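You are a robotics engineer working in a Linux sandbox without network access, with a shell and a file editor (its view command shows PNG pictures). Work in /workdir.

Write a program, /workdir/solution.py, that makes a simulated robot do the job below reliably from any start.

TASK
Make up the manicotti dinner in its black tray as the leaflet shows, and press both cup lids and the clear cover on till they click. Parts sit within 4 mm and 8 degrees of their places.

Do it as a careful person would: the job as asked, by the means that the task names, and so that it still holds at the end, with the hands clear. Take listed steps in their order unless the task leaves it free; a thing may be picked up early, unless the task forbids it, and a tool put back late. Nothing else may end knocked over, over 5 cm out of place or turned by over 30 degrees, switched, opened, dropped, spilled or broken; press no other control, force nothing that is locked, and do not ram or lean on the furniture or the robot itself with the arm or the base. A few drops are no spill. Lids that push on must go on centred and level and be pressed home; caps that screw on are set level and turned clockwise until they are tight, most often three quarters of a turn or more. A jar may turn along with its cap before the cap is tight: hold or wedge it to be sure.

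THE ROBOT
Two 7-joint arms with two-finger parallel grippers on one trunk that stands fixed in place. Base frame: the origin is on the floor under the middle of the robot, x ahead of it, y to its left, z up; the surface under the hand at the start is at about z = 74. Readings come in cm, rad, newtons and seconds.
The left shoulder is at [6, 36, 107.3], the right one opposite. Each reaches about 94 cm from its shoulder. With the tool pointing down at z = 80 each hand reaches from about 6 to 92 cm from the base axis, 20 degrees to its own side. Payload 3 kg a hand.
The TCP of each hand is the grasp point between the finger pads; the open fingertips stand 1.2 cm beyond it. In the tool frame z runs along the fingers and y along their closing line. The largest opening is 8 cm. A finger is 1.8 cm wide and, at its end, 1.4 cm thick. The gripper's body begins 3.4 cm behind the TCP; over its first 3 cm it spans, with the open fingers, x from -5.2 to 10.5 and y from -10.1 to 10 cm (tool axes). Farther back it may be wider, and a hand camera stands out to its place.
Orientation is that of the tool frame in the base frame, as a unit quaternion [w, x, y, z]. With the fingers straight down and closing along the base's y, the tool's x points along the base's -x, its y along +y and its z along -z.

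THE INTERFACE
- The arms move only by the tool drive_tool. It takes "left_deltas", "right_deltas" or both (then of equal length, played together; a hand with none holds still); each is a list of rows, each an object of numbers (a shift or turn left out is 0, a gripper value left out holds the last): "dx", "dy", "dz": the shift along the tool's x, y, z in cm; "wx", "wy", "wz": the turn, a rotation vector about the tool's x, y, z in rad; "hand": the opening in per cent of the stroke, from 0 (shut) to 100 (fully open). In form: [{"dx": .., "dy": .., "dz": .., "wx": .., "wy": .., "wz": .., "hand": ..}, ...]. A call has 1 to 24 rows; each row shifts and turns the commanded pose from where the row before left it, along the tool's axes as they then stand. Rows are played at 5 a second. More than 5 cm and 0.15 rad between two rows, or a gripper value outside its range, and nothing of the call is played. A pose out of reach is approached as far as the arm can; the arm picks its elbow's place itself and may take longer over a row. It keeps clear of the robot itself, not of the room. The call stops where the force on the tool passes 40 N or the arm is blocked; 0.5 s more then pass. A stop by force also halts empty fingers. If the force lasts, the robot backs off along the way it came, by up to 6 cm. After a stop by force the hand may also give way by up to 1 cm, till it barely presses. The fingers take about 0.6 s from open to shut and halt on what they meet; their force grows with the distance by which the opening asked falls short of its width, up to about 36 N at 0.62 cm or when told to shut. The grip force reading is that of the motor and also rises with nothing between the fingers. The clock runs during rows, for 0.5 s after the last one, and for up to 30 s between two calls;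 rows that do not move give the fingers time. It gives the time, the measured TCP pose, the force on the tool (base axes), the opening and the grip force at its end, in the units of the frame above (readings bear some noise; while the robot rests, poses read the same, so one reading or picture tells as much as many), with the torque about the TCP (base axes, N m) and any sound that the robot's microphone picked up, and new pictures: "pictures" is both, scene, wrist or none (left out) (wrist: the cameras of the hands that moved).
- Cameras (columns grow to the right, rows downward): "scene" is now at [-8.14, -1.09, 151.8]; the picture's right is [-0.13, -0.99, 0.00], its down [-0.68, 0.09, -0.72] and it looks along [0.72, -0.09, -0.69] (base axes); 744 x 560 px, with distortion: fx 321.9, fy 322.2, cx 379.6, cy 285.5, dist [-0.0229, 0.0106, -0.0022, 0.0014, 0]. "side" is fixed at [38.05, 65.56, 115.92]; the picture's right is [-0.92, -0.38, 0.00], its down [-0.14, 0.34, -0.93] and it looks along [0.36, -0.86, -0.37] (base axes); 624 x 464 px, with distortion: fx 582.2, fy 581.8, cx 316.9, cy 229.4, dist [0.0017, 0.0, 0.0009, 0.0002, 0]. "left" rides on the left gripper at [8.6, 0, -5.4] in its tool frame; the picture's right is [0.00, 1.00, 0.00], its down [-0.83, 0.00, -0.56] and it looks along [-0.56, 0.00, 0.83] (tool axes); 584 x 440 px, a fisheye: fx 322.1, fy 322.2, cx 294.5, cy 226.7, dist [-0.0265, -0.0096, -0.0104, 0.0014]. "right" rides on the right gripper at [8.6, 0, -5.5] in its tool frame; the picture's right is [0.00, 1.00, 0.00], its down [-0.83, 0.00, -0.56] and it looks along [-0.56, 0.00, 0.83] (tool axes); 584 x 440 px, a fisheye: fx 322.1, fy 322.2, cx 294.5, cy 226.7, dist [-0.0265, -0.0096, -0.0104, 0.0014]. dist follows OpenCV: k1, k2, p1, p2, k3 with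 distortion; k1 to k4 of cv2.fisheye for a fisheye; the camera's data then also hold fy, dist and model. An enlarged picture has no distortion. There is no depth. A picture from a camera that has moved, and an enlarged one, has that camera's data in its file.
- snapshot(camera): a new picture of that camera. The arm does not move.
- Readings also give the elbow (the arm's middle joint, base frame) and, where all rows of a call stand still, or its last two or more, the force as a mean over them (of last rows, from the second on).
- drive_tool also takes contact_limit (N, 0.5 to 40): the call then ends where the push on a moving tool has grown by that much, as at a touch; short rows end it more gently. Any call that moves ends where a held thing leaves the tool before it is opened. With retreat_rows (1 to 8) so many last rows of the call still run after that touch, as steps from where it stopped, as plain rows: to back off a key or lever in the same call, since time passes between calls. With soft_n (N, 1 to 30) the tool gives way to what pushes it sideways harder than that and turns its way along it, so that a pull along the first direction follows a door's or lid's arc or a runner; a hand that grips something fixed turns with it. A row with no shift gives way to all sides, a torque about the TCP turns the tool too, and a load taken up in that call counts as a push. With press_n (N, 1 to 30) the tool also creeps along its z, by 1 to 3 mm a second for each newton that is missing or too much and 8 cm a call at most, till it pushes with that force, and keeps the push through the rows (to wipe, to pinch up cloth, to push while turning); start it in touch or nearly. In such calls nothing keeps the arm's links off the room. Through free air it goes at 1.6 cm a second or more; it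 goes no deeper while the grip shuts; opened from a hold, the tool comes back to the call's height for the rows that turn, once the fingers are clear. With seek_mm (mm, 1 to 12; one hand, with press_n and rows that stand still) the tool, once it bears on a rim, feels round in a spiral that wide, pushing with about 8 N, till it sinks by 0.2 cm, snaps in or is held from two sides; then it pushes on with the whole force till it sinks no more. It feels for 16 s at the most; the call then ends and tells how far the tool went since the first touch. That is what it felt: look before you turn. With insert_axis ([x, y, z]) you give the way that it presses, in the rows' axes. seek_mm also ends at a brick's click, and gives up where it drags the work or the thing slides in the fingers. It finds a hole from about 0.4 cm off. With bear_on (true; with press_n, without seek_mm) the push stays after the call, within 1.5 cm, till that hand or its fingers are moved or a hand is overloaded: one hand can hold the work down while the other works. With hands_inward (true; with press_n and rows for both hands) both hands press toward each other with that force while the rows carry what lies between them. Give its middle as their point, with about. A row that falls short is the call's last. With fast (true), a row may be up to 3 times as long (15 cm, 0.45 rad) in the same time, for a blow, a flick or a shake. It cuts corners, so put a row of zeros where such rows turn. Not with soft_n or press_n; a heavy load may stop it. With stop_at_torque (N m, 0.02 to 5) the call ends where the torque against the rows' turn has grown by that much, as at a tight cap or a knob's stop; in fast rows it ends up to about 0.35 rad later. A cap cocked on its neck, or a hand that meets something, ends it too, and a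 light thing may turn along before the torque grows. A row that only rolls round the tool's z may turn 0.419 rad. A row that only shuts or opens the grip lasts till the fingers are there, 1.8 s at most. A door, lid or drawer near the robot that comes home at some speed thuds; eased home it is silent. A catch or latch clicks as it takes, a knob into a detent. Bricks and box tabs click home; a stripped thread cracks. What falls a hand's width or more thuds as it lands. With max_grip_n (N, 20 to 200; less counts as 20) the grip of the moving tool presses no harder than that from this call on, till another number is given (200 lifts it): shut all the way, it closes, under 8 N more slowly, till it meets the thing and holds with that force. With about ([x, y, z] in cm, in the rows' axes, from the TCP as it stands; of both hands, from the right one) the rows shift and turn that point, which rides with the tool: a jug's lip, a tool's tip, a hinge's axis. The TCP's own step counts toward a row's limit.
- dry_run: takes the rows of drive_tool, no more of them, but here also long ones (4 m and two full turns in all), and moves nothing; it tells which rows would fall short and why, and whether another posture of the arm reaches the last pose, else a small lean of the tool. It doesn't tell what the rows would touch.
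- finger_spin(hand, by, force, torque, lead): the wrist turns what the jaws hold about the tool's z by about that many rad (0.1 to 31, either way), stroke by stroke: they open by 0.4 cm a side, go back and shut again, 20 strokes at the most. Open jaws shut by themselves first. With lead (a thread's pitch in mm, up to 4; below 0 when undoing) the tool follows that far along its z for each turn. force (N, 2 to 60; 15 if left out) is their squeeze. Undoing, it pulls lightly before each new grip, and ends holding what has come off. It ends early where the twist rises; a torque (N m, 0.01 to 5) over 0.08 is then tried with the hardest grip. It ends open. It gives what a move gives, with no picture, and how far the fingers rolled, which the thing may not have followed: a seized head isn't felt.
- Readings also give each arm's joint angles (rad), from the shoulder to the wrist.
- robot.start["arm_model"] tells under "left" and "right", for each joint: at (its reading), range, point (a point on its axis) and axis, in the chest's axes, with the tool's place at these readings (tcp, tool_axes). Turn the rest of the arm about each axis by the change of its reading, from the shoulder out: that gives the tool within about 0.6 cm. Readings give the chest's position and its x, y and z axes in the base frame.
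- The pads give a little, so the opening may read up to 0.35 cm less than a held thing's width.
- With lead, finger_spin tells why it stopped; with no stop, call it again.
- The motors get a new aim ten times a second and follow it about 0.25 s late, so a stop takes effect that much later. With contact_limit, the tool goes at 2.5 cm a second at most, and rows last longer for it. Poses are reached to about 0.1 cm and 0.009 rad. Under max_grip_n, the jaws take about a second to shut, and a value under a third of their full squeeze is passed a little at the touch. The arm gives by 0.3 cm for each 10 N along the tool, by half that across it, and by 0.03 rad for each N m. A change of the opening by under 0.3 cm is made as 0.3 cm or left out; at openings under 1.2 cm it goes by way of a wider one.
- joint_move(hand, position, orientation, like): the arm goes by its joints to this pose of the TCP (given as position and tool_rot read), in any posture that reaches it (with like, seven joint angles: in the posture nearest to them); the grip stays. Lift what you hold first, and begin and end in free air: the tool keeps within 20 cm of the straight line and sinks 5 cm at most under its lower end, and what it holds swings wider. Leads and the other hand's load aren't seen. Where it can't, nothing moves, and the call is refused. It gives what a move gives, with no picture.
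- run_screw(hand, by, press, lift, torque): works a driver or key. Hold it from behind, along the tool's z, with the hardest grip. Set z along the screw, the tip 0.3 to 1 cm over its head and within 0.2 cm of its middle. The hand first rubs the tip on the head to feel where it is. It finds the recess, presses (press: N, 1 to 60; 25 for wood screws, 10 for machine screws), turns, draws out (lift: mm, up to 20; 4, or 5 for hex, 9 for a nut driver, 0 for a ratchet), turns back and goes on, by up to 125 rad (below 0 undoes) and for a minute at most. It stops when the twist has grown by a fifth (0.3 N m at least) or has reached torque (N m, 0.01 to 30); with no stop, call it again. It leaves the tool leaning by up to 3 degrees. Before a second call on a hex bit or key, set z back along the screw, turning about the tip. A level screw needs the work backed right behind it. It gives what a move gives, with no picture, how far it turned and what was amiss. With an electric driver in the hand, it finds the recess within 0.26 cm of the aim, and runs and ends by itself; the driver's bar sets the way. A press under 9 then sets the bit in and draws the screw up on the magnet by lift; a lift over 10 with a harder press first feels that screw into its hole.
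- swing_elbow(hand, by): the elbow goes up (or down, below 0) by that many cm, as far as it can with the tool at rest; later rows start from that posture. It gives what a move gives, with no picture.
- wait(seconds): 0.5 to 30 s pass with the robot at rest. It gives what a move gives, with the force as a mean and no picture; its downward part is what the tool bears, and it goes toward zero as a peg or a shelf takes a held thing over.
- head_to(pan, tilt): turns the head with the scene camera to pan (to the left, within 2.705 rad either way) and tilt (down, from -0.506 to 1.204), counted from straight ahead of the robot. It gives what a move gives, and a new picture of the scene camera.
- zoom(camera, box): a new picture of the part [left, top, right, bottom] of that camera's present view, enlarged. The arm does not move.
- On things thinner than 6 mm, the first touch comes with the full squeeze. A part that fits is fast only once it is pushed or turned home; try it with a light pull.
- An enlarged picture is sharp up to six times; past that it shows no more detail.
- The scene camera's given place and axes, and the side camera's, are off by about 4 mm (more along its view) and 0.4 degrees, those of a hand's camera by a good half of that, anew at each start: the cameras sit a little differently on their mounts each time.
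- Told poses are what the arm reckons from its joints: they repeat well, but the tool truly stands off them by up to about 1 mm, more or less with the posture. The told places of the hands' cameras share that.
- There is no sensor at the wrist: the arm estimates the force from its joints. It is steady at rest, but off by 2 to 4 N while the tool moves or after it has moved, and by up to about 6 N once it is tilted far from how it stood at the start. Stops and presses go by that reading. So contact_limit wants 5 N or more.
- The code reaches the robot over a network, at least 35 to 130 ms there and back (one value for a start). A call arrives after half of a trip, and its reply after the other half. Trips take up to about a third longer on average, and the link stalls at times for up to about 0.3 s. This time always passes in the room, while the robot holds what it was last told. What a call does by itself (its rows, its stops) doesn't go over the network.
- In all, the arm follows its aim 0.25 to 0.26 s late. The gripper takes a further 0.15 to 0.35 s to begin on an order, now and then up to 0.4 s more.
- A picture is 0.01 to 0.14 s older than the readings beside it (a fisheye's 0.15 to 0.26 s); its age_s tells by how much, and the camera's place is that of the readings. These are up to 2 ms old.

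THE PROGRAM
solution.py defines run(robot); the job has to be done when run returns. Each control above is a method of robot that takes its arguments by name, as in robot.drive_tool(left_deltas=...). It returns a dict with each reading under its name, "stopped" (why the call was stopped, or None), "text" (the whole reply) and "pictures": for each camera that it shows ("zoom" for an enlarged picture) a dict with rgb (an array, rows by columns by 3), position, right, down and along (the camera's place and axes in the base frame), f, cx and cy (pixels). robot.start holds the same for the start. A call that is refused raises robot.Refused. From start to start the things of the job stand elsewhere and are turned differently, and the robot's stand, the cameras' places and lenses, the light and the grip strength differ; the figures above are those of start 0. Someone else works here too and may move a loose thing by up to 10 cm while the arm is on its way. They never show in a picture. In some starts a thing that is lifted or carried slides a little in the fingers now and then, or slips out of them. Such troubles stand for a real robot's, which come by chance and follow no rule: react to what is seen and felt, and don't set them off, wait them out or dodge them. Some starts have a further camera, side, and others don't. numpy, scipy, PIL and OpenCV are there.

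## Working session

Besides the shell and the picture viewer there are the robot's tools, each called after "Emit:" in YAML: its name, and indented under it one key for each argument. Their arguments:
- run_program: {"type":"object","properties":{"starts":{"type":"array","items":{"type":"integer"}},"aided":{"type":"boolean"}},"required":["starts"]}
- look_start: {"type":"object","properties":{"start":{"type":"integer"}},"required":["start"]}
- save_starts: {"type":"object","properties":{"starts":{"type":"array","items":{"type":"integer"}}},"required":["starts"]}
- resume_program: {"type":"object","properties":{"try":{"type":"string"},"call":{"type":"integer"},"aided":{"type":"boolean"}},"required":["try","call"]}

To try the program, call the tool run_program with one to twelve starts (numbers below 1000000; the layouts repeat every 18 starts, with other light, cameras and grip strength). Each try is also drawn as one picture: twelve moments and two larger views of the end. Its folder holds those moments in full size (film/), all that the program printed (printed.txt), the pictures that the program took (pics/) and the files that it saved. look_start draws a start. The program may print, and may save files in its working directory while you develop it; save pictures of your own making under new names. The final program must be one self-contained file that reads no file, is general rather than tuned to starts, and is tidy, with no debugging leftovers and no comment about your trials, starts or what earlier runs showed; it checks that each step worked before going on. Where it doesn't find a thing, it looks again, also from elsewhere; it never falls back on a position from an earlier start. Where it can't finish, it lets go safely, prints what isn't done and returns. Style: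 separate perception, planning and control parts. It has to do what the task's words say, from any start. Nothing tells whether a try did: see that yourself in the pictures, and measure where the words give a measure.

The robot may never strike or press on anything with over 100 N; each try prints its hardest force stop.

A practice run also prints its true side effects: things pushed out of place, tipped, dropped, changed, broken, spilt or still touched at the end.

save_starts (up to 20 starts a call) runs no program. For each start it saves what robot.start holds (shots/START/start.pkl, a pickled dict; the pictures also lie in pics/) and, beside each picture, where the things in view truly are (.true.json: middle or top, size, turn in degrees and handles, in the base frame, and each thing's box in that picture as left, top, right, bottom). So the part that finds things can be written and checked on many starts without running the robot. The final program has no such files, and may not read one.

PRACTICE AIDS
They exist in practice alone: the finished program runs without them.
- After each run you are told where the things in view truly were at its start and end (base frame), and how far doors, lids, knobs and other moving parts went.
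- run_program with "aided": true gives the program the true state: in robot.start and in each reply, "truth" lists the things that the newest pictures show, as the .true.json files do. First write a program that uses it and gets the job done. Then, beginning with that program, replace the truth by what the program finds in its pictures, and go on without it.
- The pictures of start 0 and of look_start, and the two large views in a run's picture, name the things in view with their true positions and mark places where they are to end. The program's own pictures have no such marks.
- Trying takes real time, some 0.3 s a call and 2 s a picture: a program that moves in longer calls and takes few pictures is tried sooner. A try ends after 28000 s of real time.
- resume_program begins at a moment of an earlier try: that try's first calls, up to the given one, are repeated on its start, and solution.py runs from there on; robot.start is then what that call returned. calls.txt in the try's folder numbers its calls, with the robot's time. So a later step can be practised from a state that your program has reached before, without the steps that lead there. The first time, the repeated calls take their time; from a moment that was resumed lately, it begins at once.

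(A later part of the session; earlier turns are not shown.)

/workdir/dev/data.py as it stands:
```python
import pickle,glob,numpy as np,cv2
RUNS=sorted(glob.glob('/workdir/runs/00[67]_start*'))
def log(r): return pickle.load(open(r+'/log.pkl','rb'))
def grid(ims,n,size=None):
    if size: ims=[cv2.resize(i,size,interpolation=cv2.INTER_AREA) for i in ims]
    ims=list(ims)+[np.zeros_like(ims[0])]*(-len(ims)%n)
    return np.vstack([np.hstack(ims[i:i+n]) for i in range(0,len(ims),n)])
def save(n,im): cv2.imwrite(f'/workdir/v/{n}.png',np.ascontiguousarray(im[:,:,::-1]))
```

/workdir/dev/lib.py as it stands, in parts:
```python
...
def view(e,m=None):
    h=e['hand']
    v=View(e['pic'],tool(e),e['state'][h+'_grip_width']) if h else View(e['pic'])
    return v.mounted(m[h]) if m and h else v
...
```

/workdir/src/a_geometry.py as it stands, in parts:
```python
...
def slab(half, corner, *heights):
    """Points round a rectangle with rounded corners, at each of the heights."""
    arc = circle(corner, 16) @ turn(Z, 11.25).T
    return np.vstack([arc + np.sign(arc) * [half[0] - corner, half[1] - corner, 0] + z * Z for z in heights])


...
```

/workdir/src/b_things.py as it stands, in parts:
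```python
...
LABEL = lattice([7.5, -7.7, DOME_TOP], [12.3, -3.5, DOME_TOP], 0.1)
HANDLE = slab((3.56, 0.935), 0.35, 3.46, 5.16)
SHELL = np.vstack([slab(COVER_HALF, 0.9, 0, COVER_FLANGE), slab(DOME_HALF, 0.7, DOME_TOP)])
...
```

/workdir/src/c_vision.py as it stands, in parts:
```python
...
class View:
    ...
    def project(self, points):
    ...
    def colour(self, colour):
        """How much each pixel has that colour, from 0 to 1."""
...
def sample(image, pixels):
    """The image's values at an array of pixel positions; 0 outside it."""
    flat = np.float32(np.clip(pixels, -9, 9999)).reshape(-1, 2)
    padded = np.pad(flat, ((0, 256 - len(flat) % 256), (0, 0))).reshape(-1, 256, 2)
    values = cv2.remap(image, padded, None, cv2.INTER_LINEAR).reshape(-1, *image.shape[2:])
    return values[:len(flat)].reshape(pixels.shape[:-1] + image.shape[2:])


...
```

```bash
cd /workdir && cat src/d_world.py; cat dev/lib.py; cat /tmp/sv.py
```

```text
def model_of(kind, floor=0.0):
    return CoverModel() if kind is COVER else PartModel(kind, floor)


def tilt_of(form, pose):
    """By how many degrees a part leans."""
    if form is ROLL:
        return abs(90 - angle_between(pose.R[:, 0], Z))
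    return 0.0 if form is BALL else angle_between(pose.R[:, 2], Z)


def tidied(form, pose):
    """The same pose with the turns that the part's shape doesn't show taken out."""
    if form is BALL:
        return Pose(pose.p)
    if form is ROLL:
        along = pose.R[:, 0] * (1 if pose.R[0, 0] >= 0 else -1)
        side = unit(np.cross(Z, along))
        return Pose(pose.p, np.stack([along, side, np.cross(along, side)], 1))
    return pose if form is DOME else Pose(pose.p, swing(Z, pose.R[:, 2]))


def coloured_share(view, kind, pose):
    """How much of a part at that pose has its colour in the view."""
    if not kind.colour:
        return 1.0
    pixels = view.project(PartModel(kind).probes(pose, view.eye)[0])
    clear = sample(view.clear, pixels)
    return (sample(view.colour(kind.colour), pixels) * clear).sum() / max(clear.sum(), 10)


def with_label_ahead(views, pose):
    """The cover's pose, turned round if need be so that the printed label is where it belongs."""
    def print_contrast(candidate):
        contrasts = [0.0]
        for view in views:
            pixels = view.project(candidate.apply(LABEL))
            if sample(view.clear, pixels).min() > 0.5:
                contrasts.append(sample(view.tone((0.33, 0.33, 0.33)), pixels).std())
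        return max(contrasts)

    return max((pose, pose @ Pose(R=turn(Z, 180))), key=print_contrast)


def patch_of(view, colour, height, allowed):
    """The level points, half a centimetre apart, of the largest patch of that colour."""
    xs, ys = (np.arange(low, high, 0.5) for low, high in zip(WORK_LOW, WORK_HIGH + [15, 0]))
    grid = np.stack(np.meshgrid(xs, ys, height, indexing="ij"), -1)[:, :, 0]
    mask = np.uint8((sample(view.colour(colour), view.project(grid)) > 0.5) & allowed(grid))
    count, labels, stats, _ = cv2.connectedComponentsWithStats(cv2.morphologyEx(mask, cv2.MORPH_OPEN, np.ones((2, 2))))
    areas = stats[1:, cv2.CC_STAT_AREA]
    return grid[labels == 1 + areas.argmax()] if count > 1 and areas.max() > 300 else None


class World:
    """What is known of the table: the tray, the board, the leaflet, the parts and their seats."""

    def __init__(self):
        self.tray = self.tray_home = self.board = None
        self.board_half = np.zeros(2)
        self.leaflet = np.zeros((0, 3))
        self.parts = []
        self.seats = leaflet_seats()

    # ---- where things are ----

    def over_tray(self, point, margin=0.0):
        return (np.abs(self.tray.inverse().apply(point)[..., :2]) < np.add(TRAY_HALF, margin)).all(-1)

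    def over_board(self, point, margin=0.0):
        if self.board is None:
            return np.zeros(np.shape(point)[:-1], bool)
        return (np.abs(self.board.inverse().apply(point)[..., :2]) < self.board_half + margin).all(-1)

    def seat_pose(self, seat):
        pose = self.tray @ seat.local
        if seat.under is not None and seat.under.part is not None:
            pose.p[:2] = seat.under.part.pose.p[:2]
        return pose

    def seat_near(self, form, point, within=0.8):
        """The seat for that form which lies under the point, if there is one."""
        for seat in self.seats:
            ready = seat.under is None or seat.under.part is not None
            if seat.kind.form is form and ready and np.linalg.norm((self.seat_pose(seat).p - point)[:2]) < within:
                return seat
        return None

    def rest_height(self, form, point):
        """The height of the origin of such a part when it rests there."""
        seat = self.seat_near(form, point)
        if seat is not None:
            return self.seat_pose(seat).p[2]
        if self.over_tray(point):
            return self.tray.p[2] + TRAY_DECK + form.foot
        return TABLE_Z + BOARD_THICKNESS * self.over_board(point) + form.foot

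    def loose(self, kind):
        seated = [seat.part for seat in self.seats]
        return [part for part in self.parts if part.kind is kind and part not in seated]

    def is_in(self, part, seat):
        """Whether the part lies well in that seat."""
        goal = self.seat_pose(seat)
        off = part.pose.p - goal.p
        askew = angle_between(part.pose.R[:, 0], goal.R[:, 0]) if part.form in (ROLL, DOME) else 0
        return (np.linalg.norm(off[:2]) < 0.36 and abs(off[2]) < 0.25 and askew < 3.5
                and tilt_of(part.form, part.pose) < part.form.level_within)

    def obstacles(self, without=None):
        """Points on everything that stands on the table, but for one part."""
        walls = [rectangle(*np.subtract(TRAY_HALF, inset), 0.3, 0)[0] + TRAY_RIM * Z for inset in (0, TRAY_WALL)]
        deck = lattice([*np.negative(TRAY_HALF), TRAY_DECK], [*TRAY_HALF, TRAY_DECK], 0.6)
        holder = [rectangle(*np.subtract(HOLDER_HALF, inset), 0.6, 0)[0] + HOLDER_TOP * Z for inset in (0, 0.8)]
        points = [self.tray.apply(np.vstack([*walls, deck, *holder])), self.leaflet]
        if self.board is not None:
            points.append(self.board.apply(lattice([*-self.board_half, 0], [*self.board_half, 0], 0.6)))
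        return np.vstack(points + [part.pose.apply(part.form.body) for part in self.parts if part is not without])

    # ---- from afar ----

    def find_tray(self, views):
        """Find the tray anywhere on the table; the first view is the overview."""
        middle = np.append((WORK_LOW + WORK_HIGH) / 2, TABLE_Z)
        fits = [fit(TRAY, views[1:], pose @ Pose(R=turn(Z, spin)), [1, 1, 0.3, 1e-4, 1e-4, 0.05], FAR_REACHES)
                for _, pose in search(views[0], TRAY, middle, (WORK_HIGH - WORK_LOW) / 2, range(-90, 90, 6))[:3]
                for spin in (0, 180)]
        pose, quality = max(fits, key=lambda result: result[1], default=(None, 0))
        if quality > 0.6:
            self.tray = self.tray_home = Pose([*pose.p[:2], TABLE_Z], turn(Z, pose.yaw))
        return quality > 0.6

    def find_furnishings(self, overview):
        """Find the blue board, and the foot of the leaflet behind the tray."""
        board = patch_of(overview, BOARD_COLOUR, TABLE_Z + BOARD_THICKNESS, lambda grid: ~self.over_tray(grid, 2))
        if board is not None:
            middle, size, yaw = cv2.minAreaRect(np.float32(board[:, :2]))
            self.board, self.board_half = Pose([*middle, board[0, 2]], turn(Z, yaw)), np.array(size) / 2
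        behind = self.tray.p[0] + TRAY_HALF[0] + 5
        paper = patch_of(overview, PAPER_COLOUR, TABLE_Z,
                         lambda grid: (grid[..., 0] > behind) & (np.abs(grid[..., 1] - self.tray.p[1]) < 20))
        if paper is not None:
            foot = paper[:, 0].min()
            face = lattice([0, paper[:, 1].min(), 0], [10, paper[:, 1].max(), 0], 0.8)
            self.leaflet = face + foot * X + (TABLE_Z + 1 + 1.2 * face[:, :1]) * Z

    def find_loose_parts(self, looks):
        """Replace the parts that aren't seated by those seen in looks: (view, middle, half size)."""
        self.parts = [seat.part for seat in self.seats if seat.part is not None]
        for kind in KINDS:
            wanted = kind.count - sum(part.kind is kind for part in self.parts)
            if wanted == 0:
                continue
            height = TABLE_Z + kind.form.foot + (0 if kind in (LID, COVER) else BOARD_THICKNESS)
            matches = [(score, pose, view) for view, middle, half in looks
                       for score, pose in search(view, model_of(kind), np.append(middle, height), half,
                                                 self.yaws_of(kind.form))[:8] if score > 0.25]
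            found = []
            for score, pose, view in sorted(matches, key=lambda match: -match[0])[:12]:
                if not self.is_taken(kind, pose, view.eye):
                    pose, quality = self.refine_far(view, kind, pose)
                    found.append((quality * score ** 0.5, quality, pose, view))
            for _, quality, pose, view in sorted(found, key=lambda entry: -entry[0]):
                if wanted and quality > 0.4 and not self.is_taken(kind, pose, view.eye):
                    pose = with_label_ahead([look[0] for look in looks], pose) if kind is COVER else pose
                    self.parts.append(Part(kind, tidied(kind.form, pose)))
                    wanted -= 1

    @staticmethod
    def yaws_of(form, near=0.0, within=90):
        step = {ROLL: 9, DOME: 5}.get(form)
        return [0.0] if step is None else near + np.arange(-(within // step), within // step + 1) * step

    def is_taken(self, kind, pose, eye, but=None):
        """Whether a known part that looks alike already explains a match at that pose."""
        for part in self.parts:
            alike = part.kind is kind or {part.kind, kind} in ({SPINACH, PESTO}, {MARINARA, MEATBALL},
                                                                {MARINARA, CHEESE}, {LID, MEATBALL})
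            if part is not but and alike:
                rays = unit(part.pose.apply(part.form.body * 0.6) - eye)
                if np.linalg.norm(np.cross(rays, pose.p - eye), axis=1).min() < 0.7:
                    return True
        return False

    def refine_far(self, view, kind, pose):
        """Fit a match seen from afar, on whatever it must be resting."""
        spread = [1, 1, 0.02, 1e-4, 1e-4, 0.15 if kind.form in (ROLL, DOME) else 1e-4]
        pose, quality = fit(model_of(kind), [view], pose, spread, FAR_REACHES[1:])
        ray = (pose.p - view.eye) / (pose.p - view.eye)[2]
        heights = [self.tray.p[2] + seat.local.p[2] for seat in self.seats if seat.kind is kind][:1]
        heights += [TABLE_Z + kind.form.foot + thickness for thickness in (BOARD_THICKNESS, 0)]
        for height in heights:
            there = pose.shifted(ray * (height - pose.p[2]))
            if abs(self.rest_height(kind.form, there.p) - height) < 0.3:
                return there, quality
        return pose, quality

    # ---- from close by ----

    def in_front(self, view, part):
        """The view without the parts that stand between its camera and this one."""
        distance = np.linalg.norm(part.pose.p - view.eye)
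        return view.behind([other.pose.apply(other.form.skin) for other in self.parts
                            if other is not part and other.kind is not COVER
                            and np.linalg.norm(other.pose.p - view.eye) < distance])

    def see_tray(self, view, held=None):
        """Measure the tray afresh; the parts in it go along."""
        bodies = [part.pose.apply(part.form.skin) for part in self.parts]
        tray, quality = fit(TRAY, [view.behind(bodies)], self.tray_home,
                            [0.2, 0.2, 0.12, 0.003, 0.003, 0.005], (0.5, 0.3, 0.2, 0.12))
        if quality > 0.45:
            change = tray @ self.tray.inverse()
            for part in self.parts:
                if part is not held and self.over_tray(part.pose.p):
                    part.pose = change @ part.pose
            self.tray = tray
        return quality > 0.45

    def measure(self, view, kind, guess):
        """Fit a part that lies near guess: at rest on its support if the view agrees, else freely."""
        form = kind.form
        model = model_of(kind, self.tray.p[2] + TRAY_DECK + 0.1 if self.over_tray(guess.p) else 0)
        yaw = 0.2 if form in (ROLL, DOME) else 1e-4
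        lean = {BALL: 1e-4, DOME: 0.03}.get(form, 0.12)
        free, free_quality = fit(model, [view], guess, [1, 1, 0.8, lean, lean, yaw], NEAR_REACHES)
        free = tidied(form, free)
        ray = (free.p - view.eye) / (free.p - view.eye)[2]
        options = []
        for point in (free.p, free.p + 0.5 * ray, free.p - 0.5 * ray):
            height = self.rest_height(form, point)
            if abs(height - free.p[2]) < (0.9 if form is BALL else 0.55) and height not in options:
                options.append(height)
        if options and tilt_of(form, free) < form.level_within:
            height = min(options, key=lambda option: abs(option - free.p[2]))
            level = Pose(free.p + ray * (height - free.p[2]), turn(Z, free.yaw))
            level, quality = fit(model, [view], level, [1, 1, 0.05, 0.002, 0.002, yaw], NEAR_REACHES[1:])
            if quality > free_quality - 0.25:
                return tidied(form, level), quality
        return free, free_quality

    def see_part(self, view, part, within):
        """Measure a part afresh, looking up to that far from where it was. Tells if it was seen."""
        view, kind = self.in_front(view, part), part.kind
        guesses = [part.pose]
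        if within:
            yaws = self.yaws_of(part.form, part.pose.yaw, 20 if within < 4 else 90)
            guesses += [pose for score, pose in search(view, model_of(kind), part.pose.p, within, yaws)[:4]
                        if score > 0.2]
        results = []
        for guess in guesses:
            if not self.is_taken(kind, guess, view.eye, part):
                pose, quality = self.measure(view, kind, guess)
                if quality > 0.45 and coloured_share(view, kind, pose) > 0.25:
                    results.append((quality - 0.02 * np.linalg.norm(pose.p - part.pose.p), pose))
        results = [result for result in results if not self.is_taken(kind, result[1], view.eye, part)]
        if results:
            pose = max(results, key=lambda result: result[0])[1]
            turned_round = kind is COVER and pose.R[:, 0] @ part.pose.R[:, 0] < 0
            part.pose = pose @ Pose(R=turn(Z, 180)) if turned_round else pose
        return bool(results)

    def see_neighbours(self, view, part):
        """Measure the loose parts near this one afresh, as far as the view shows them well."""
        for other in self.parts:
            near = np.linalg.norm(other.pose.p - part.pose.p) < 10
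            if other is not part and near and other in self.loose(other.kind) and other.kind is not COVER:
                if sample(view.clear, view.project(other.pose.apply(other.form.skin))).mean() > 0.8:
                    self.see_part(view, other, 0)


def measure_held(view, kind, tool, expected):
    """The pose of a held part in the tool's frame, where it may have slid or tipped between the pads."""
    form, model, guess = kind.form, model_of(kind), tool @ expected
    yaw = 0.015 if form in (ROLL, DOME) else 1e-4
    tip = 1e-4 if form is BALL else 0.1
    starts = [(0, 0), (0.6, 0)] + ([] if form is BALL else [(0.2, 0.1), (0.2, -0.1)])
    fits = []
    for sunk, tipped in starts:
        start = tool @ Pose(sunk * Z, turn(Y, np.degrees(tipped))) @ expected
        fits.append(fit(model, [view], start, [0.35, 0.12, 0.4, tip / 10, tip, yaw], NEAR_REACHES, tool.R))
    pose, quality = max(fits, key=lambda result: result[1] - 0.1 * np.linalg.norm(result[0].p - guess.p))
    tipped = abs(np.degrees(Rotation.from_matrix(pose.R @ guess.R.T).as_rotvec() @ tool.R[:, 1]))
    if form is not BALL and tipped < 0.7 * form.level_within:
        pose, quality = fit(model, [view], Pose(pose.p, guess.R), [0.2, 0.12, 0.2, 0.003, 0.004, yaw],
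                            NEAR_REACHES[1:], tool.R)
    return tool.inverse() @ pose, quality
import sys,glob,time; sys.path.insert(0,'/workdir/dev')
from data import *
from base import R_of
for f in sorted(glob.glob('/workdir/src/[a-e]*.py')): exec(compile(open(f).read(),f,'exec'))
np.set_printoptions(precision=3,suppress=True,linewidth=170)
def tool(e): h=e['hand']; return Pose(e['state'][h+'_position'],R_of(e['state'][h+'_tool_rot']))
def view(e,m=None):
    h=e['hand']
    v=View(e['pic'],tool(e),e['state'][h+'_grip_width']) if h else View(e['pic'])
    return v.mounted(m[h]) if m and h else v
KN={'frozen cheese manicotti':CHEESE,'frozen spinach manicotti':SPINACH,'frozen meatball':MEATBALL,'marinara portion cup':MARINARA,'pesto portion cup':PESTO,'portion cup lid':LID,'dome cover':COVER}
def tpose(t): return Pose(np.subtract(t['centre'],[0,0,2.6*('cover' in t['name'])]),turn(Z,t['yaw']+(90 if 'manicotti' in t['name'] else 0)))
def draw(v,model,pose,reach=0.12,s=2,im=None,hidden=None):
    if im is None: im=cv2.resize(v.picture['rgb'],None,fx=s,fy=s,interpolation=cv2.INTER_CUBIC)
    pts=model.outline(pose,v.eye)[0]
    for u in (v.project(pts)+.5)*s-.5: cv2.circle(im,tuple(int(round(a)) for a in u),1,(255,0,255),-1)
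    for u in (find_edges(v,model,pose,reach)[1]+.5)*s-.5: cv2.circle(im,tuple(int(round(a)) for a in u),1,(0,255,255),-1)
    return im
try: MOUNT={r:(Pose(p,R),m) for r,(p,R,m) in pickle.load(open('/workdir/dev/mounts.pkl','rb')).items()}
except Exception: pass
def near(e,name=None,at=None):
    at=tool(e).p if at is None else at
    return min((t for t in e['truth'] if t['name']==(name or e['name'])),key=lambda t:np.linalg.norm((np.array(t['centre'])-at)*[.3 if 'mani' in t['name'] else 1,1,1]))
def crop(im,uv,s,r=170):
    im=cv2.copyMakeBorder(im,r,r,r,r,cv2.BORDER_CONSTANT); x,y=np.clip(np.int32(uv*s),0,[im.shape[1]-2*r,im.shape[0]-2*r]); return im[y:y+2*r,x:x+2*r]
exec(open('dev/lib.py').read())
for r in RUNS:
    L=log(r); V=[view(e) for e in L[:4]]; t0=time.time(); W=World(); assert W.find_tray(V)
    W.tray=W.tray_home=MOUNT[r][0]; _,m,q=calibrate(V[1:],W.tray,1e-3,[.4,.4,.6,.007,.007,.007]); V=[v.mounted(m) for v in V]
    W.find_furnishings(V[0]); W.find_loose_parts([(v,np.array([74,y]),np.array([24,17])) for v,y in zip(V[1:],(17,-14,-45))])
    err=[]
    for t in L[0]['truth']:
        c=[p for p in W.parts if p.kind is KN[t['name']]]; P=tpose(t)
        p=min(c,key=lambda p:np.linalg.norm(p.pose.p-P.p),default=None)
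        err.append('miss' if p is None else '%.1f'%np.linalg.norm(p.pose.p-P.p)+('/%d'%((p.pose.yaw-P.yaw+180)%360-180) if p.form in(ROLL,DOME) else ''))
    print(r[-7:],'q%.2f'%q,W.board.p[:2].round(1),W.board_half.round(1),W.leaflet[:,:2].min(0).round() if len(W.leaflet) else None,len(W.parts),*err,'%.1fs'%(time.time()-t0))
```

```bash
cd /workdir && cat dev/aided.py
```

```text
import numpy as np, cv2, pickle, json
from scipy.spatial.transform import Rotation as Rot
DOWN=np.array([[-1.,0,0],[0,1,0],[0,0,-1]])
def R_of(q): return Rot.from_quat([q[1],q[2],q[3],q[0]]).as_matrix()
def down(yaw=0,pitch=0):
    return Rot.from_euler('z',yaw,degrees=True).as_matrix()@Rot.from_euler('y',pitch,degrees=True).as_matrix()@DOWN
class B:
    def __init__(s,robot): s.r=robot; s.st=robot.start; s.n=0
    def pose(s,h): return np.array(s.st[h+'_position']),R_of(s.st[h+'_tool_rot'])
    def rows(s,h,p,R,step=4.0,hand=None,start=None):
        p0,R0=start or s.pose(h); p=np.array(p,float)
        if R is None: R=R0
        rv=Rot.from_matrix(R0.T@R).as_rotvec()
        n=max(1,int(np.ceil(max(np.linalg.norm(p-p0)/step,np.linalg.norm(rv)/0.13))))
        out=[]
        for i in range(n):
            Ri=R0@Rot.from_rotvec(rv*i/n).as_matrix()
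            d=Ri.T@(p-p0)/n
            r=dict(dx=d[0],dy=d[1],dz=d[2],wx=rv[0]/n,wy=rv[1]/n,wz=rv[2]/n)
            if hand is not None: r['hand']=hand
            out.append({k:float(v) for k,v in r.items()})
        return out
    def go(s,h,p,R=None,step=4.0,hand=None,**kw):
        rows=s.rows(h,p,R,step,hand)
        for i in range(0,len(rows),24):
            s.st=s.r.drive_tool(**{h+'_deltas':rows[i:i+24]},**kw)
        print('go',h,np.round(p,2),'->',s.st[h+'_position'],s.st[h+'_tool_rot'],s.st[h+'_wrist_force'],s.st[h+'_grip_width'],s.st['stopped'])
        return s.st
    def keep(s,name,rep):
        pickle.dump(rep,open(name+'.pkl','wb'))
        for c,p in rep['pictures'].items():
            cv2.imwrite(f'{name}_{c}.png',p['rgb'][:,:,::-1])
def short(st,h): return (st[h+'_position'],st[h+'_tool_rot'],st[h+'_wrist_force'],st[h+'_grip_width'],st[h+'_grasp_force'],st['stopped'],{k:v for k,v in st.items() if 'sound' in k})
def grip(b,h,w,n=4,**kw):
    b.st=b.r.drive_tool(**{h+'_deltas':[{'hand':w/8*100}]+[{}]*(n-1)},**kw); print('grip',w,*short(b.st,h)); return b.st
def snap(b,h,name,names=None):
    r=b.r.snapshot(camera=h); r['state']={k:v for k,v in b.st.items() if k!='pictures'}; b.keep(name,r)
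    for t in r.get('truth',[]):
        if names and names in t['name']: print('    ',name,t['name'],t['centre'],t['yaw'],t['tilt'],t['foot_top_z'])
    return r
class C(B):
    def __init__(s,robot):
        B.__init__(s,robot); s.cmd={h:B.pose(s,h) for h in ('left','right')}
    def go(s,h,p,R=None,step=4.0,hand=None,quiet=True,**kw):
        p0,R0=s.cmd[h]; p=np.array(p,float); R=R0 if R is None else R
        rows=s.rows(h,p,R,step,hand,start=s.cmd[h])
        for i in range(0,len(rows),24):
            s.st=s.r.drive_tool(**{h+'_deltas':rows[i:i+24]},**kw)
            if s.st['stopped']: break
        m,Rm=s.pose(h)
        if s.st['stopped']:
            d=p-p0; s.cmd[h]=(p0+d*((m-p0)@d)/(d@d),R)
        else: s.cmd[h]=(p,R)
        extra=[l for l in s.st['text'].split('\n') if not any(l.startswith(k) for k in ('time_s','left_','right_','left joints','right joints','chest','head','stopped in row'))]
        extra=[e for e in extra if 'stops so far' not in e]
        if not quiet or (s.st['stopped'] and abs((m-p)[2])>0.62) or extra: print('go',h,np.round(p,2),'->',np.round(m-p,2),s.st[h+'_wrist_force'],s.st[h+'_grip_width'],(s.st['stopped'] or '')[:60],extra)
        return s.st
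def T(st,name,near):
    return min((t for t in st['truth'] if name in t['name']),key=lambda t:np.hypot(t['centre'][0]-near[0],t['centre'][1]-near[1]))
def show(b,h,tag,name):
    r=snap(b,h,tag)
    try: t=T(r,name,b.pose(h)[0]); print('    ',tag,t['name'],t['centre'],t['yaw'],t['tilt'],t['foot_top_z'])
    except ValueError: pass
def say(b,h,tag):
    extra=[l for l in b.st['text'].split('\n') if not any(l.startswith(k) for k in ('time_s','left_','right_','left joints','right joints','chest','head'))]
    print(tag,*short(b.st,h)[:5],extra)
UP=np.array([0,0,1.])
SH={'left':np.array([6,36,107.3]),'right':np.array([6,-36,107.3])}
def slack(h,p,R):
    v=p-20.7*R[:,2]-SH[h]; a=v@R[:,2]; r=np.linalg.norm(v-a*R[:,2]); return 71.94-np.hypot(a,r-8.8)
class D(C):
    def go(s,h,p,R=None,**kw):
        st=C.go(s,h,p,R,**kw)
        if not st['stopped']:
            m,Rm=s.pose(h); c,Rc=s.cmd[h]
            k=1 if np.linalg.norm(m-c)>0.3 else 0.3
            s.cmd[h]=(c+k*(m-c),Rc)
        return st
import builtins
OUT=[]
def print(*a): OUT.append(' '.join(map(str,a))); open('out.txt','w').write('\n'.join(OUT))
def run(robot):
    b=D(robot); world={}; log=[]
    PARK={'left':[60,58,98],'right':[60,-64,100]}
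    def keep(tag,r,h=None,**extra):
        p=list(r['pictures'].values())[0]
        log.append(dict(tag=tag,hand=h,pic=p,truth=r.get('truth'),state={k:v for k,v in b.st.items() if k not in('pictures','truth')},**extra))
        return r
    def survey(tag):
        for h in PARK:
            if np.linalg.norm(b.cmd[h][0]-PARK[h])>1:
                b.go(h,[*b.cmd[h][0][:2],max(90,b.cmd[h][0][2])]); b.go(h,PARK[h],down(),step=4.5,hand=100)
        return keep(tag,robot.snapshot(camera='scene'))
    def use(h):
        o='left' if h=='right' else 'right'
        if np.linalg.norm(b.cmd[o][0]-PARK[o])>1:
            b.go(o,[*b.cmd[o][0][:2],max(88,b.cmd[o][0][2])]); b.go(o,PARK[o],down(),step=4.5,hand=100)
    def upd(r):
        for name in {t['name'] for t in r['truth']}:
            seen=[t for t in r['truth'] if t['name']==name]; old=world.setdefault(name,[])
            if len(seen)>=len(old): world[name]=seen
            else:
                for t in seen:
                    j=min(range(len(old)),key=lambda j:np.linalg.norm(np.subtract(old[j]['centre'],t['centre']))); old[j]=t
    def look(h,tag,name,near,**extra):
        r=keep(tag,robot.snapshot(camera=h),h,name=name,**extra); upd(r)
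        return min(world[name],key=lambda t:np.linalg.norm(np.subtract(t['centre'],near)))
    b.st=robot.head_to(pan=-0.12,tilt=0.76)
    r=survey('survey'); upd(r); p=r['pictures']['scene']
    for k,y in enumerate((17,-14,-45)):
        c=(np.array([75,y,75])-p['position']); u=p['f']*(c@p['right'])/(c@p['along'])+p['cx']; v=p['f']*(c@p['down'])/(c@p['along'])+p['cy']; w=p['f']*0.27
        keep('survey_zoom',robot.zoom(camera='scene',box=[int(u-w),int(v-.75*w),int(u+w),int(v+.75*w)]))
    for h,views in (('left',[([72,0,88],0,0),([70,-2,86],-50,-15),([66,4,90],-30,15)]),('right',[([74,-14,88],0,0),([76,-10,86],-70,-15),([72,-20,88],40,15)])):
        use(h)
        for q,yaw,pitch in views: b.go(h,q,down(yaw,pitch)); keep('cal',robot.snapshot(camera=h),h)
    SPEC={'manicotti':(2.7,0.75,1.1),'meatball':(3.7,0.25,1.8),'cup':(5.2,1.8,1.6),'lid':(5.8,0.85,1.6),'cover':(1.8,2.6,2.5)}
    def spec(name): return SPEC[name.split()[-1]]
    def plan(t,goal,hands):
        c=np.array(t['centre']); w,dz,_=spec(t['name']); best=None; long='manicotti' in t['name']; cov='cover' in t['name']
        for h in hands:
            for s in ((0,1.6,3.2,3.6) if long else (0,2) if cov else (0,)):
                for pitch in (0,4,8,12,15):
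                    y0=(t['yaw']+180)%180-90 if long else t['yaw'] if cov else 0; y1=-90 if cov else 0
                    def pose(c,y): return c+dz*UP-s*np.array([np.cos(np.radians(y)),np.sin(np.radians(y)),0]),down(y,-pitch)
                    A,Bp=pose(c,y0),pose(np.array(goal),y1); m=min(slack(h,*A),slack(h,*Bp))
                    cost=pitch*0.3+s*0.5+10*max(0,1.5-m)
                    if m>0.3 and (best is None or cost<best[0]): best=(cost,h,A,Bp,m,s,pitch)
        return best
    def move(name,near,goal,relay,press=False):
        for attempt in range(6):
            t=min(world[name],key=lambda t:np.linalg.norm(np.subtract(t['centre'],near))); dst=goal
            if np.linalg.norm(np.subtract(t['centre'],goal))<0.35 and attempt: return
            pl=plan(t,goal,('right','left'))
            if pl is None or pl[0]>8:
                p2=plan(t,relay,('left',)) if relay is not None else None
                if p2: pl=p2; dst=relay
            if pl is None: print('NO PLAN',t); return
            h=pl[1]; use(h); w,dz,gap=spec(name); near=t['centre']
            p,R=pl[2]; b.go(h,[*b.cmd[h][0][:2],max(85,b.cmd[h][0][2])])
            b.go(h,p+[-2,4,8],R,hand=100); t1=look(h,'look1',name,near)
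            b.go(h,p+4*UP,R); t=look(h,'look2',name,near)
            if np.linalg.norm(np.subtract(t['centre'],near))>0.4: print('!!! MOVED',name,near,t1['centre'],t['centre'],t['yaw'],b.st['time_s']); near=t['centre']; continue
            pl=plan(t,dst,(h,)); p,R=pl[2]; print(name,h,t['centre'],'tilt',t['tilt'],'s %.1f pitch %d'%pl[5:],b.st['time_s'])
            gap=0.55 if 'manicotti' in name and t['centre'][1]<0 else gap; b.go(h,p+3*UP,R,hand=(w+gap)/8*100); b.go(h,p+2*UP,R); b.go(h,p,R,step=0.5,contact_limit=5)
            b.st=robot.drive_tool(**{h+'_deltas':[{'hand':0},{},{}]},max_grip_n=200 if 'cup' not in name else 25)
            t=look(h,'gripped',name,near); rel=lambda t:np.round(b.pose(h)[1].T@(t['centre']-b.pose(h)[0]),2); r0=rel(t); near=t['centre']
            w0=b.st[h+'_grip_width']
            if abs(w0-w)>0.5: print('!!! MISSED',name,w0,t['centre']); grip(b,h,w+gap); continue
            q,Q=pl[3]; z=max(p[2],q[2])+(3.6 if 'lid' not in name else 1.6); ok=True
            for k,(a,A,step) in enumerate((([*p[:2],z],R,1.2),([*q[:2],z],Q,2.5),(q+1.5*UP,Q,1))):
                b.go(h,a,A,step=step)
                if b.st['stopped'] or abs(b.st[h+'_grip_width']-w0)>0.5:
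                    print('!!! LOST',name,'leg',k,b.st[h+'_position'],b.st[h+'_grip_width'],b.st['stopped']); b.st=robot.wait(seconds=2)
                    t=look(h,'lost',name,b.pose(h)[0]); print('   lies',t); near=t['centre']; ok=False; break
            if not ok:
                b.go(h,b.pose(h)[0]+5*UP,hand=100); look(h,'lost2',name,near); upd(survey('lost_scene')); continue
            t=look(h,'held',name,b.pose(h)[0]); r1=rel(t)
            if np.linalg.norm(r1-r0)>0.2 or t['tilt']>2: print('!!! SLID',name,r0,r1,t['yaw'],t['tilt'],w0,b.st[h+'_grip_width'])
            q=np.array(dst)-Q@r1
            b.go(h,q+1.3*UP,Q); b.go(h,q-0.25*UP,Q,step=0.25,contact_limit=5)
            if press:
                for f in (15,22,30):
                    b.st=robot.drive_tool(**{h+'_deltas':[{}]*8},press_n=f)
                    if 'snap' in b.st['text']: print('   snap at',f); break
                else: print('!!! NO SNAP')
            b.st=robot.drive_tool(**{h+'_deltas':[{'hand':(w+0.45)/8*100},{}]})
            b.go(h,q+3*UP,Q,step=1); b.go(h,q+5*UP,Q,hand=100); t=look(h,'placed',name,dst); near=t['centre']
            e=np.subtract(t['centre'],dst); print('    off',np.round(e,2),t['yaw'],t['tilt'],'!!!' if np.linalg.norm(e)>0.35 else '')
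    slot=lambda i:[80.2,-3.75-4.6*i,75.75]; ball=lambda i:[72.2,-4.55-6.1*i,76.12]
    def pick(name,k=0): return sorted((t['centre'] for t in world[name] if not(abs(t['centre'][1]+14)<13 and abs(t['centre'][0]-77.6)<8.5)),key=lambda c:c[1])[0]
    for i,n in ((3,'spinach'),(1,'spinach'),(2,'cheese'),(0,'cheese')):
        n=f'frozen {n} manicotti'; move(n,pick(n),slot(i),slot(0))
    for i in (2,1,0): move('frozen meatball',pick('frozen meatball'),ball(i),ball(0))
    spot=[*pick('pesto portion cup')]; spot=[spot[0]-1,spot[1]-1,77.0]
    move('pesto portion cup',pick('pesto portion cup'),[73.5,-23.45,76.2],None)
    move('marinara portion cup',pick('marinara portion cup'),[81.7,-23.45,76.2],spot)
    for x in (81.7,73.5): move('portion cup lid',pick('portion cup lid'),[x,-23.45,77.95],None,True)
    upd(survey('before_cover'))
    move('dome cover',world['dome cover'][0]['centre'],[77.6,-14,78.65],None,True)
    survey('end')
    pickle.dump(log,open('log.pkl','wb'))
```

```bash
cd /workdir && python - <<'E'
import re
s=open('src/b_things.py').read()
s=s.replace("HANDLE = slab((3.56, 0.935), 0.35, 3.46, 5.16)","HANDLE_TOP = 5.16\nHANDLE = slab((3.56, 0.935), 0.35, 3.46, HANDLE_TOP)")
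open('src/b_things.py','w').write(s)
E
cat dev/data.py; OPENBLAS_NUM_THREADS=1 timeout 500 python /tmp/sv.py
```

```text
import pickle,glob,numpy as np,cv2
RUNS=sorted(glob.glob('/workdir/runs/00[67]_start*'))
def log(r): return pickle.load(open(r+'/log.pkl','rb'))
def grid(ims,n,size=None):
    if size: ims=[cv2.resize(i,size,interpolation=cv2.INTER_AREA) for i in ims]
    ims=list(ims)+[np.zeros_like(ims[0])]*(-len(ims)%n)
    return np.vstack([np.hstack(ims[i:i+n]) for i in range(0,len(ims),n)])
def save(n,im): cv2.imwrite(f'/workdir/v/{n}.png',np.ascontiguousarray(im[:,:,::-1]))
_start1 q1.00 [77. 16.] [16.5 11. ] None 12 0.6/0 0.4/0 0.5/0 0.3/0 0.4 0.4 0.3 0.3 0.2 0.1 0.2 0.3/0 5.6s
_start2 q1.00 [75.8 21.7] [16.1 11.4] [ 96. -10.] 12 0.2/0 0.1/0 0.3/0 0.2/0 0.2 0.1 0.1 0.1 0.1 0.0 0.1 0.1/0 5.5s
_start3 q0.99 [74.7 16.7] [11.2 16.1] [ 96. -34.] 12 0.5/0 0.2/0 0.4/0 0.2/0 0.3 0.3 0.2 0.3 0.2 0.1 0.3 0.3/0 5.4s
_start4 q1.00 [72.3 20.1] [11.2 15.8] None 12 0.4/0 0.2/0 0.3/0 0.2/0 0.3 0.3 0.2 0.3 0.2 0.1 0.1 0.1/0 5.2s
_start5 q0.99 [78.5 19.7] [16.1 11.2] [100. -33.] 12 0.1/0 0.1/0 0.1/0 0.1/0 0.1 0.0 0.0 0.0 0.1 0.1 0.1 0.1/0 5.5s
_start6 q1.00 [77.9 20.9] [16.4 11.1] [ 98. -34.] 12 0.1/0 0.2/0 0.1/0 0.1/0 0.2 0.1 0.1 0.1 0.2 0.1 0.1 0.1/0 5.5s
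start10 q0.99 [75.5 15. ] [11.  15.5] [102. -34.] 12 0.4/0 0.3/0 0.4/0 0.2/0 0.3 0.3 0.2 0.3 0.2 0.1 0.2 0.2/0 5.4s
start11 q1.00 [75.  18.5] [16.1 11.2] [ 97. -24.] 12 0.1/0 0.1/0 0.1/0 0.1/0 0.0 0.0 0.0 0.0 0.1 0.1 0.1 0.1/0 5.5s
start12 q0.99 [78.7 21.3] [16.4 11. ] [ 96. -33.] 12 0.1/0 0.1/0 0.1/0 0.1/0 0.0 0.0 0.0 0.0 0.1 0.0 0.1 0.1/0 5.3s
start13 q1.00 [69.6 19.2] [10.4 10.8] [ 99. -24.] 12 2.3/0 2.1/0 2.2/0 2.1/0 0.3 0.3 0.2 0.3 0.2 0.1 0.1 0.1/0 5.3s
_start2 q0.99 [75.9 21.8] [16.5 11.3] None 12 0.2/0 0.2/0 0.3/0 0.2/0 0.2 0.2 0.2 0.1 0.0 0.0 0.1 0.0/0 5.4s
_start7 q1.00 [73.7 18.5] [11.3 16.3] [101. -34.] 12 0.2/0 0.1/0 0.2/0 0.1/0 0.2 0.1 0.1 0.2 0.2 0.1 0.1 0.1/0 5.3s
_start8 q0.99 [74.6 19.6] [11.2 16.2] [ 98. -24.] 12 0.5/0 0.3/0 0.5/0 0.3/0 0.4 0.4 0.3 0.4 0.3 0.2 0.2 0.4/-1 5.6s
_start9 q0.99 [76.5 18.5] [16.3 11. ] [ 99. -34.] 12 0.4/0 0.2/0 0.3/0 0.2/0 0.2 0.3 0.2 0.2 0.1 0.0 0.1 0.2/0 5.4s
```

View /workdir/start0/pics/000_scene.png

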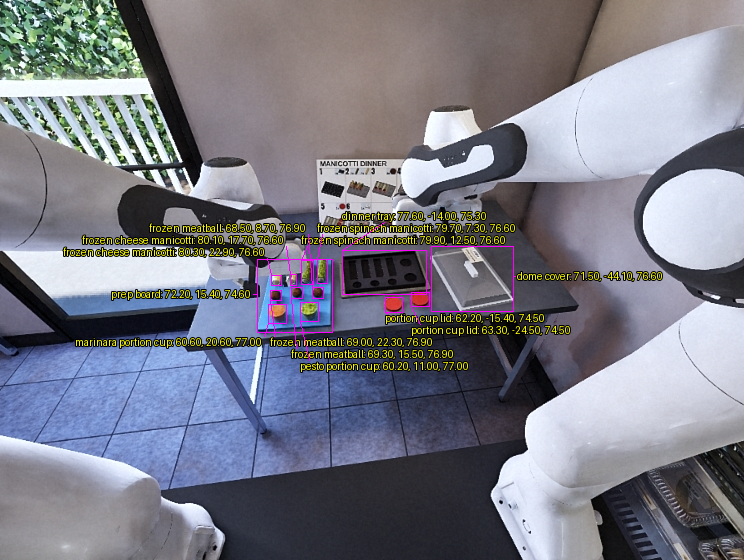

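```bash
cd /workdir && cat > /tmp/b.py <<'E'
exec(open('dev/lib.py').read())
ims=[]
for r in RUNS:
    L=log(r); v=view(L[0])
    xs, ys = (np.arange(low, high, 0.25) for low, high in zip(WORK_LOW, WORK_HIGH + [15, 0]))
    g=np.stack(np.meshgrid(xs[::-1], ys[::-1], 75.2, indexing="ij"), -1)[:, :, 0]
    im=sample(v.rgb,v.project(g)).clip(0,255).astype(np.uint8); m=sample(v.colour(BOARD_COLOUR),v.project(g))
    im2=im.copy(); im2[m>0.5]=(255,0,255)
    ims.append(np.hstack([im,im2[:,:180]]))
save('b',grid(ims,3))
E
OPENBLAS_NUM_THREADS=1 timeout 500 python /tmp/b.py
```

```text
(no output)
```

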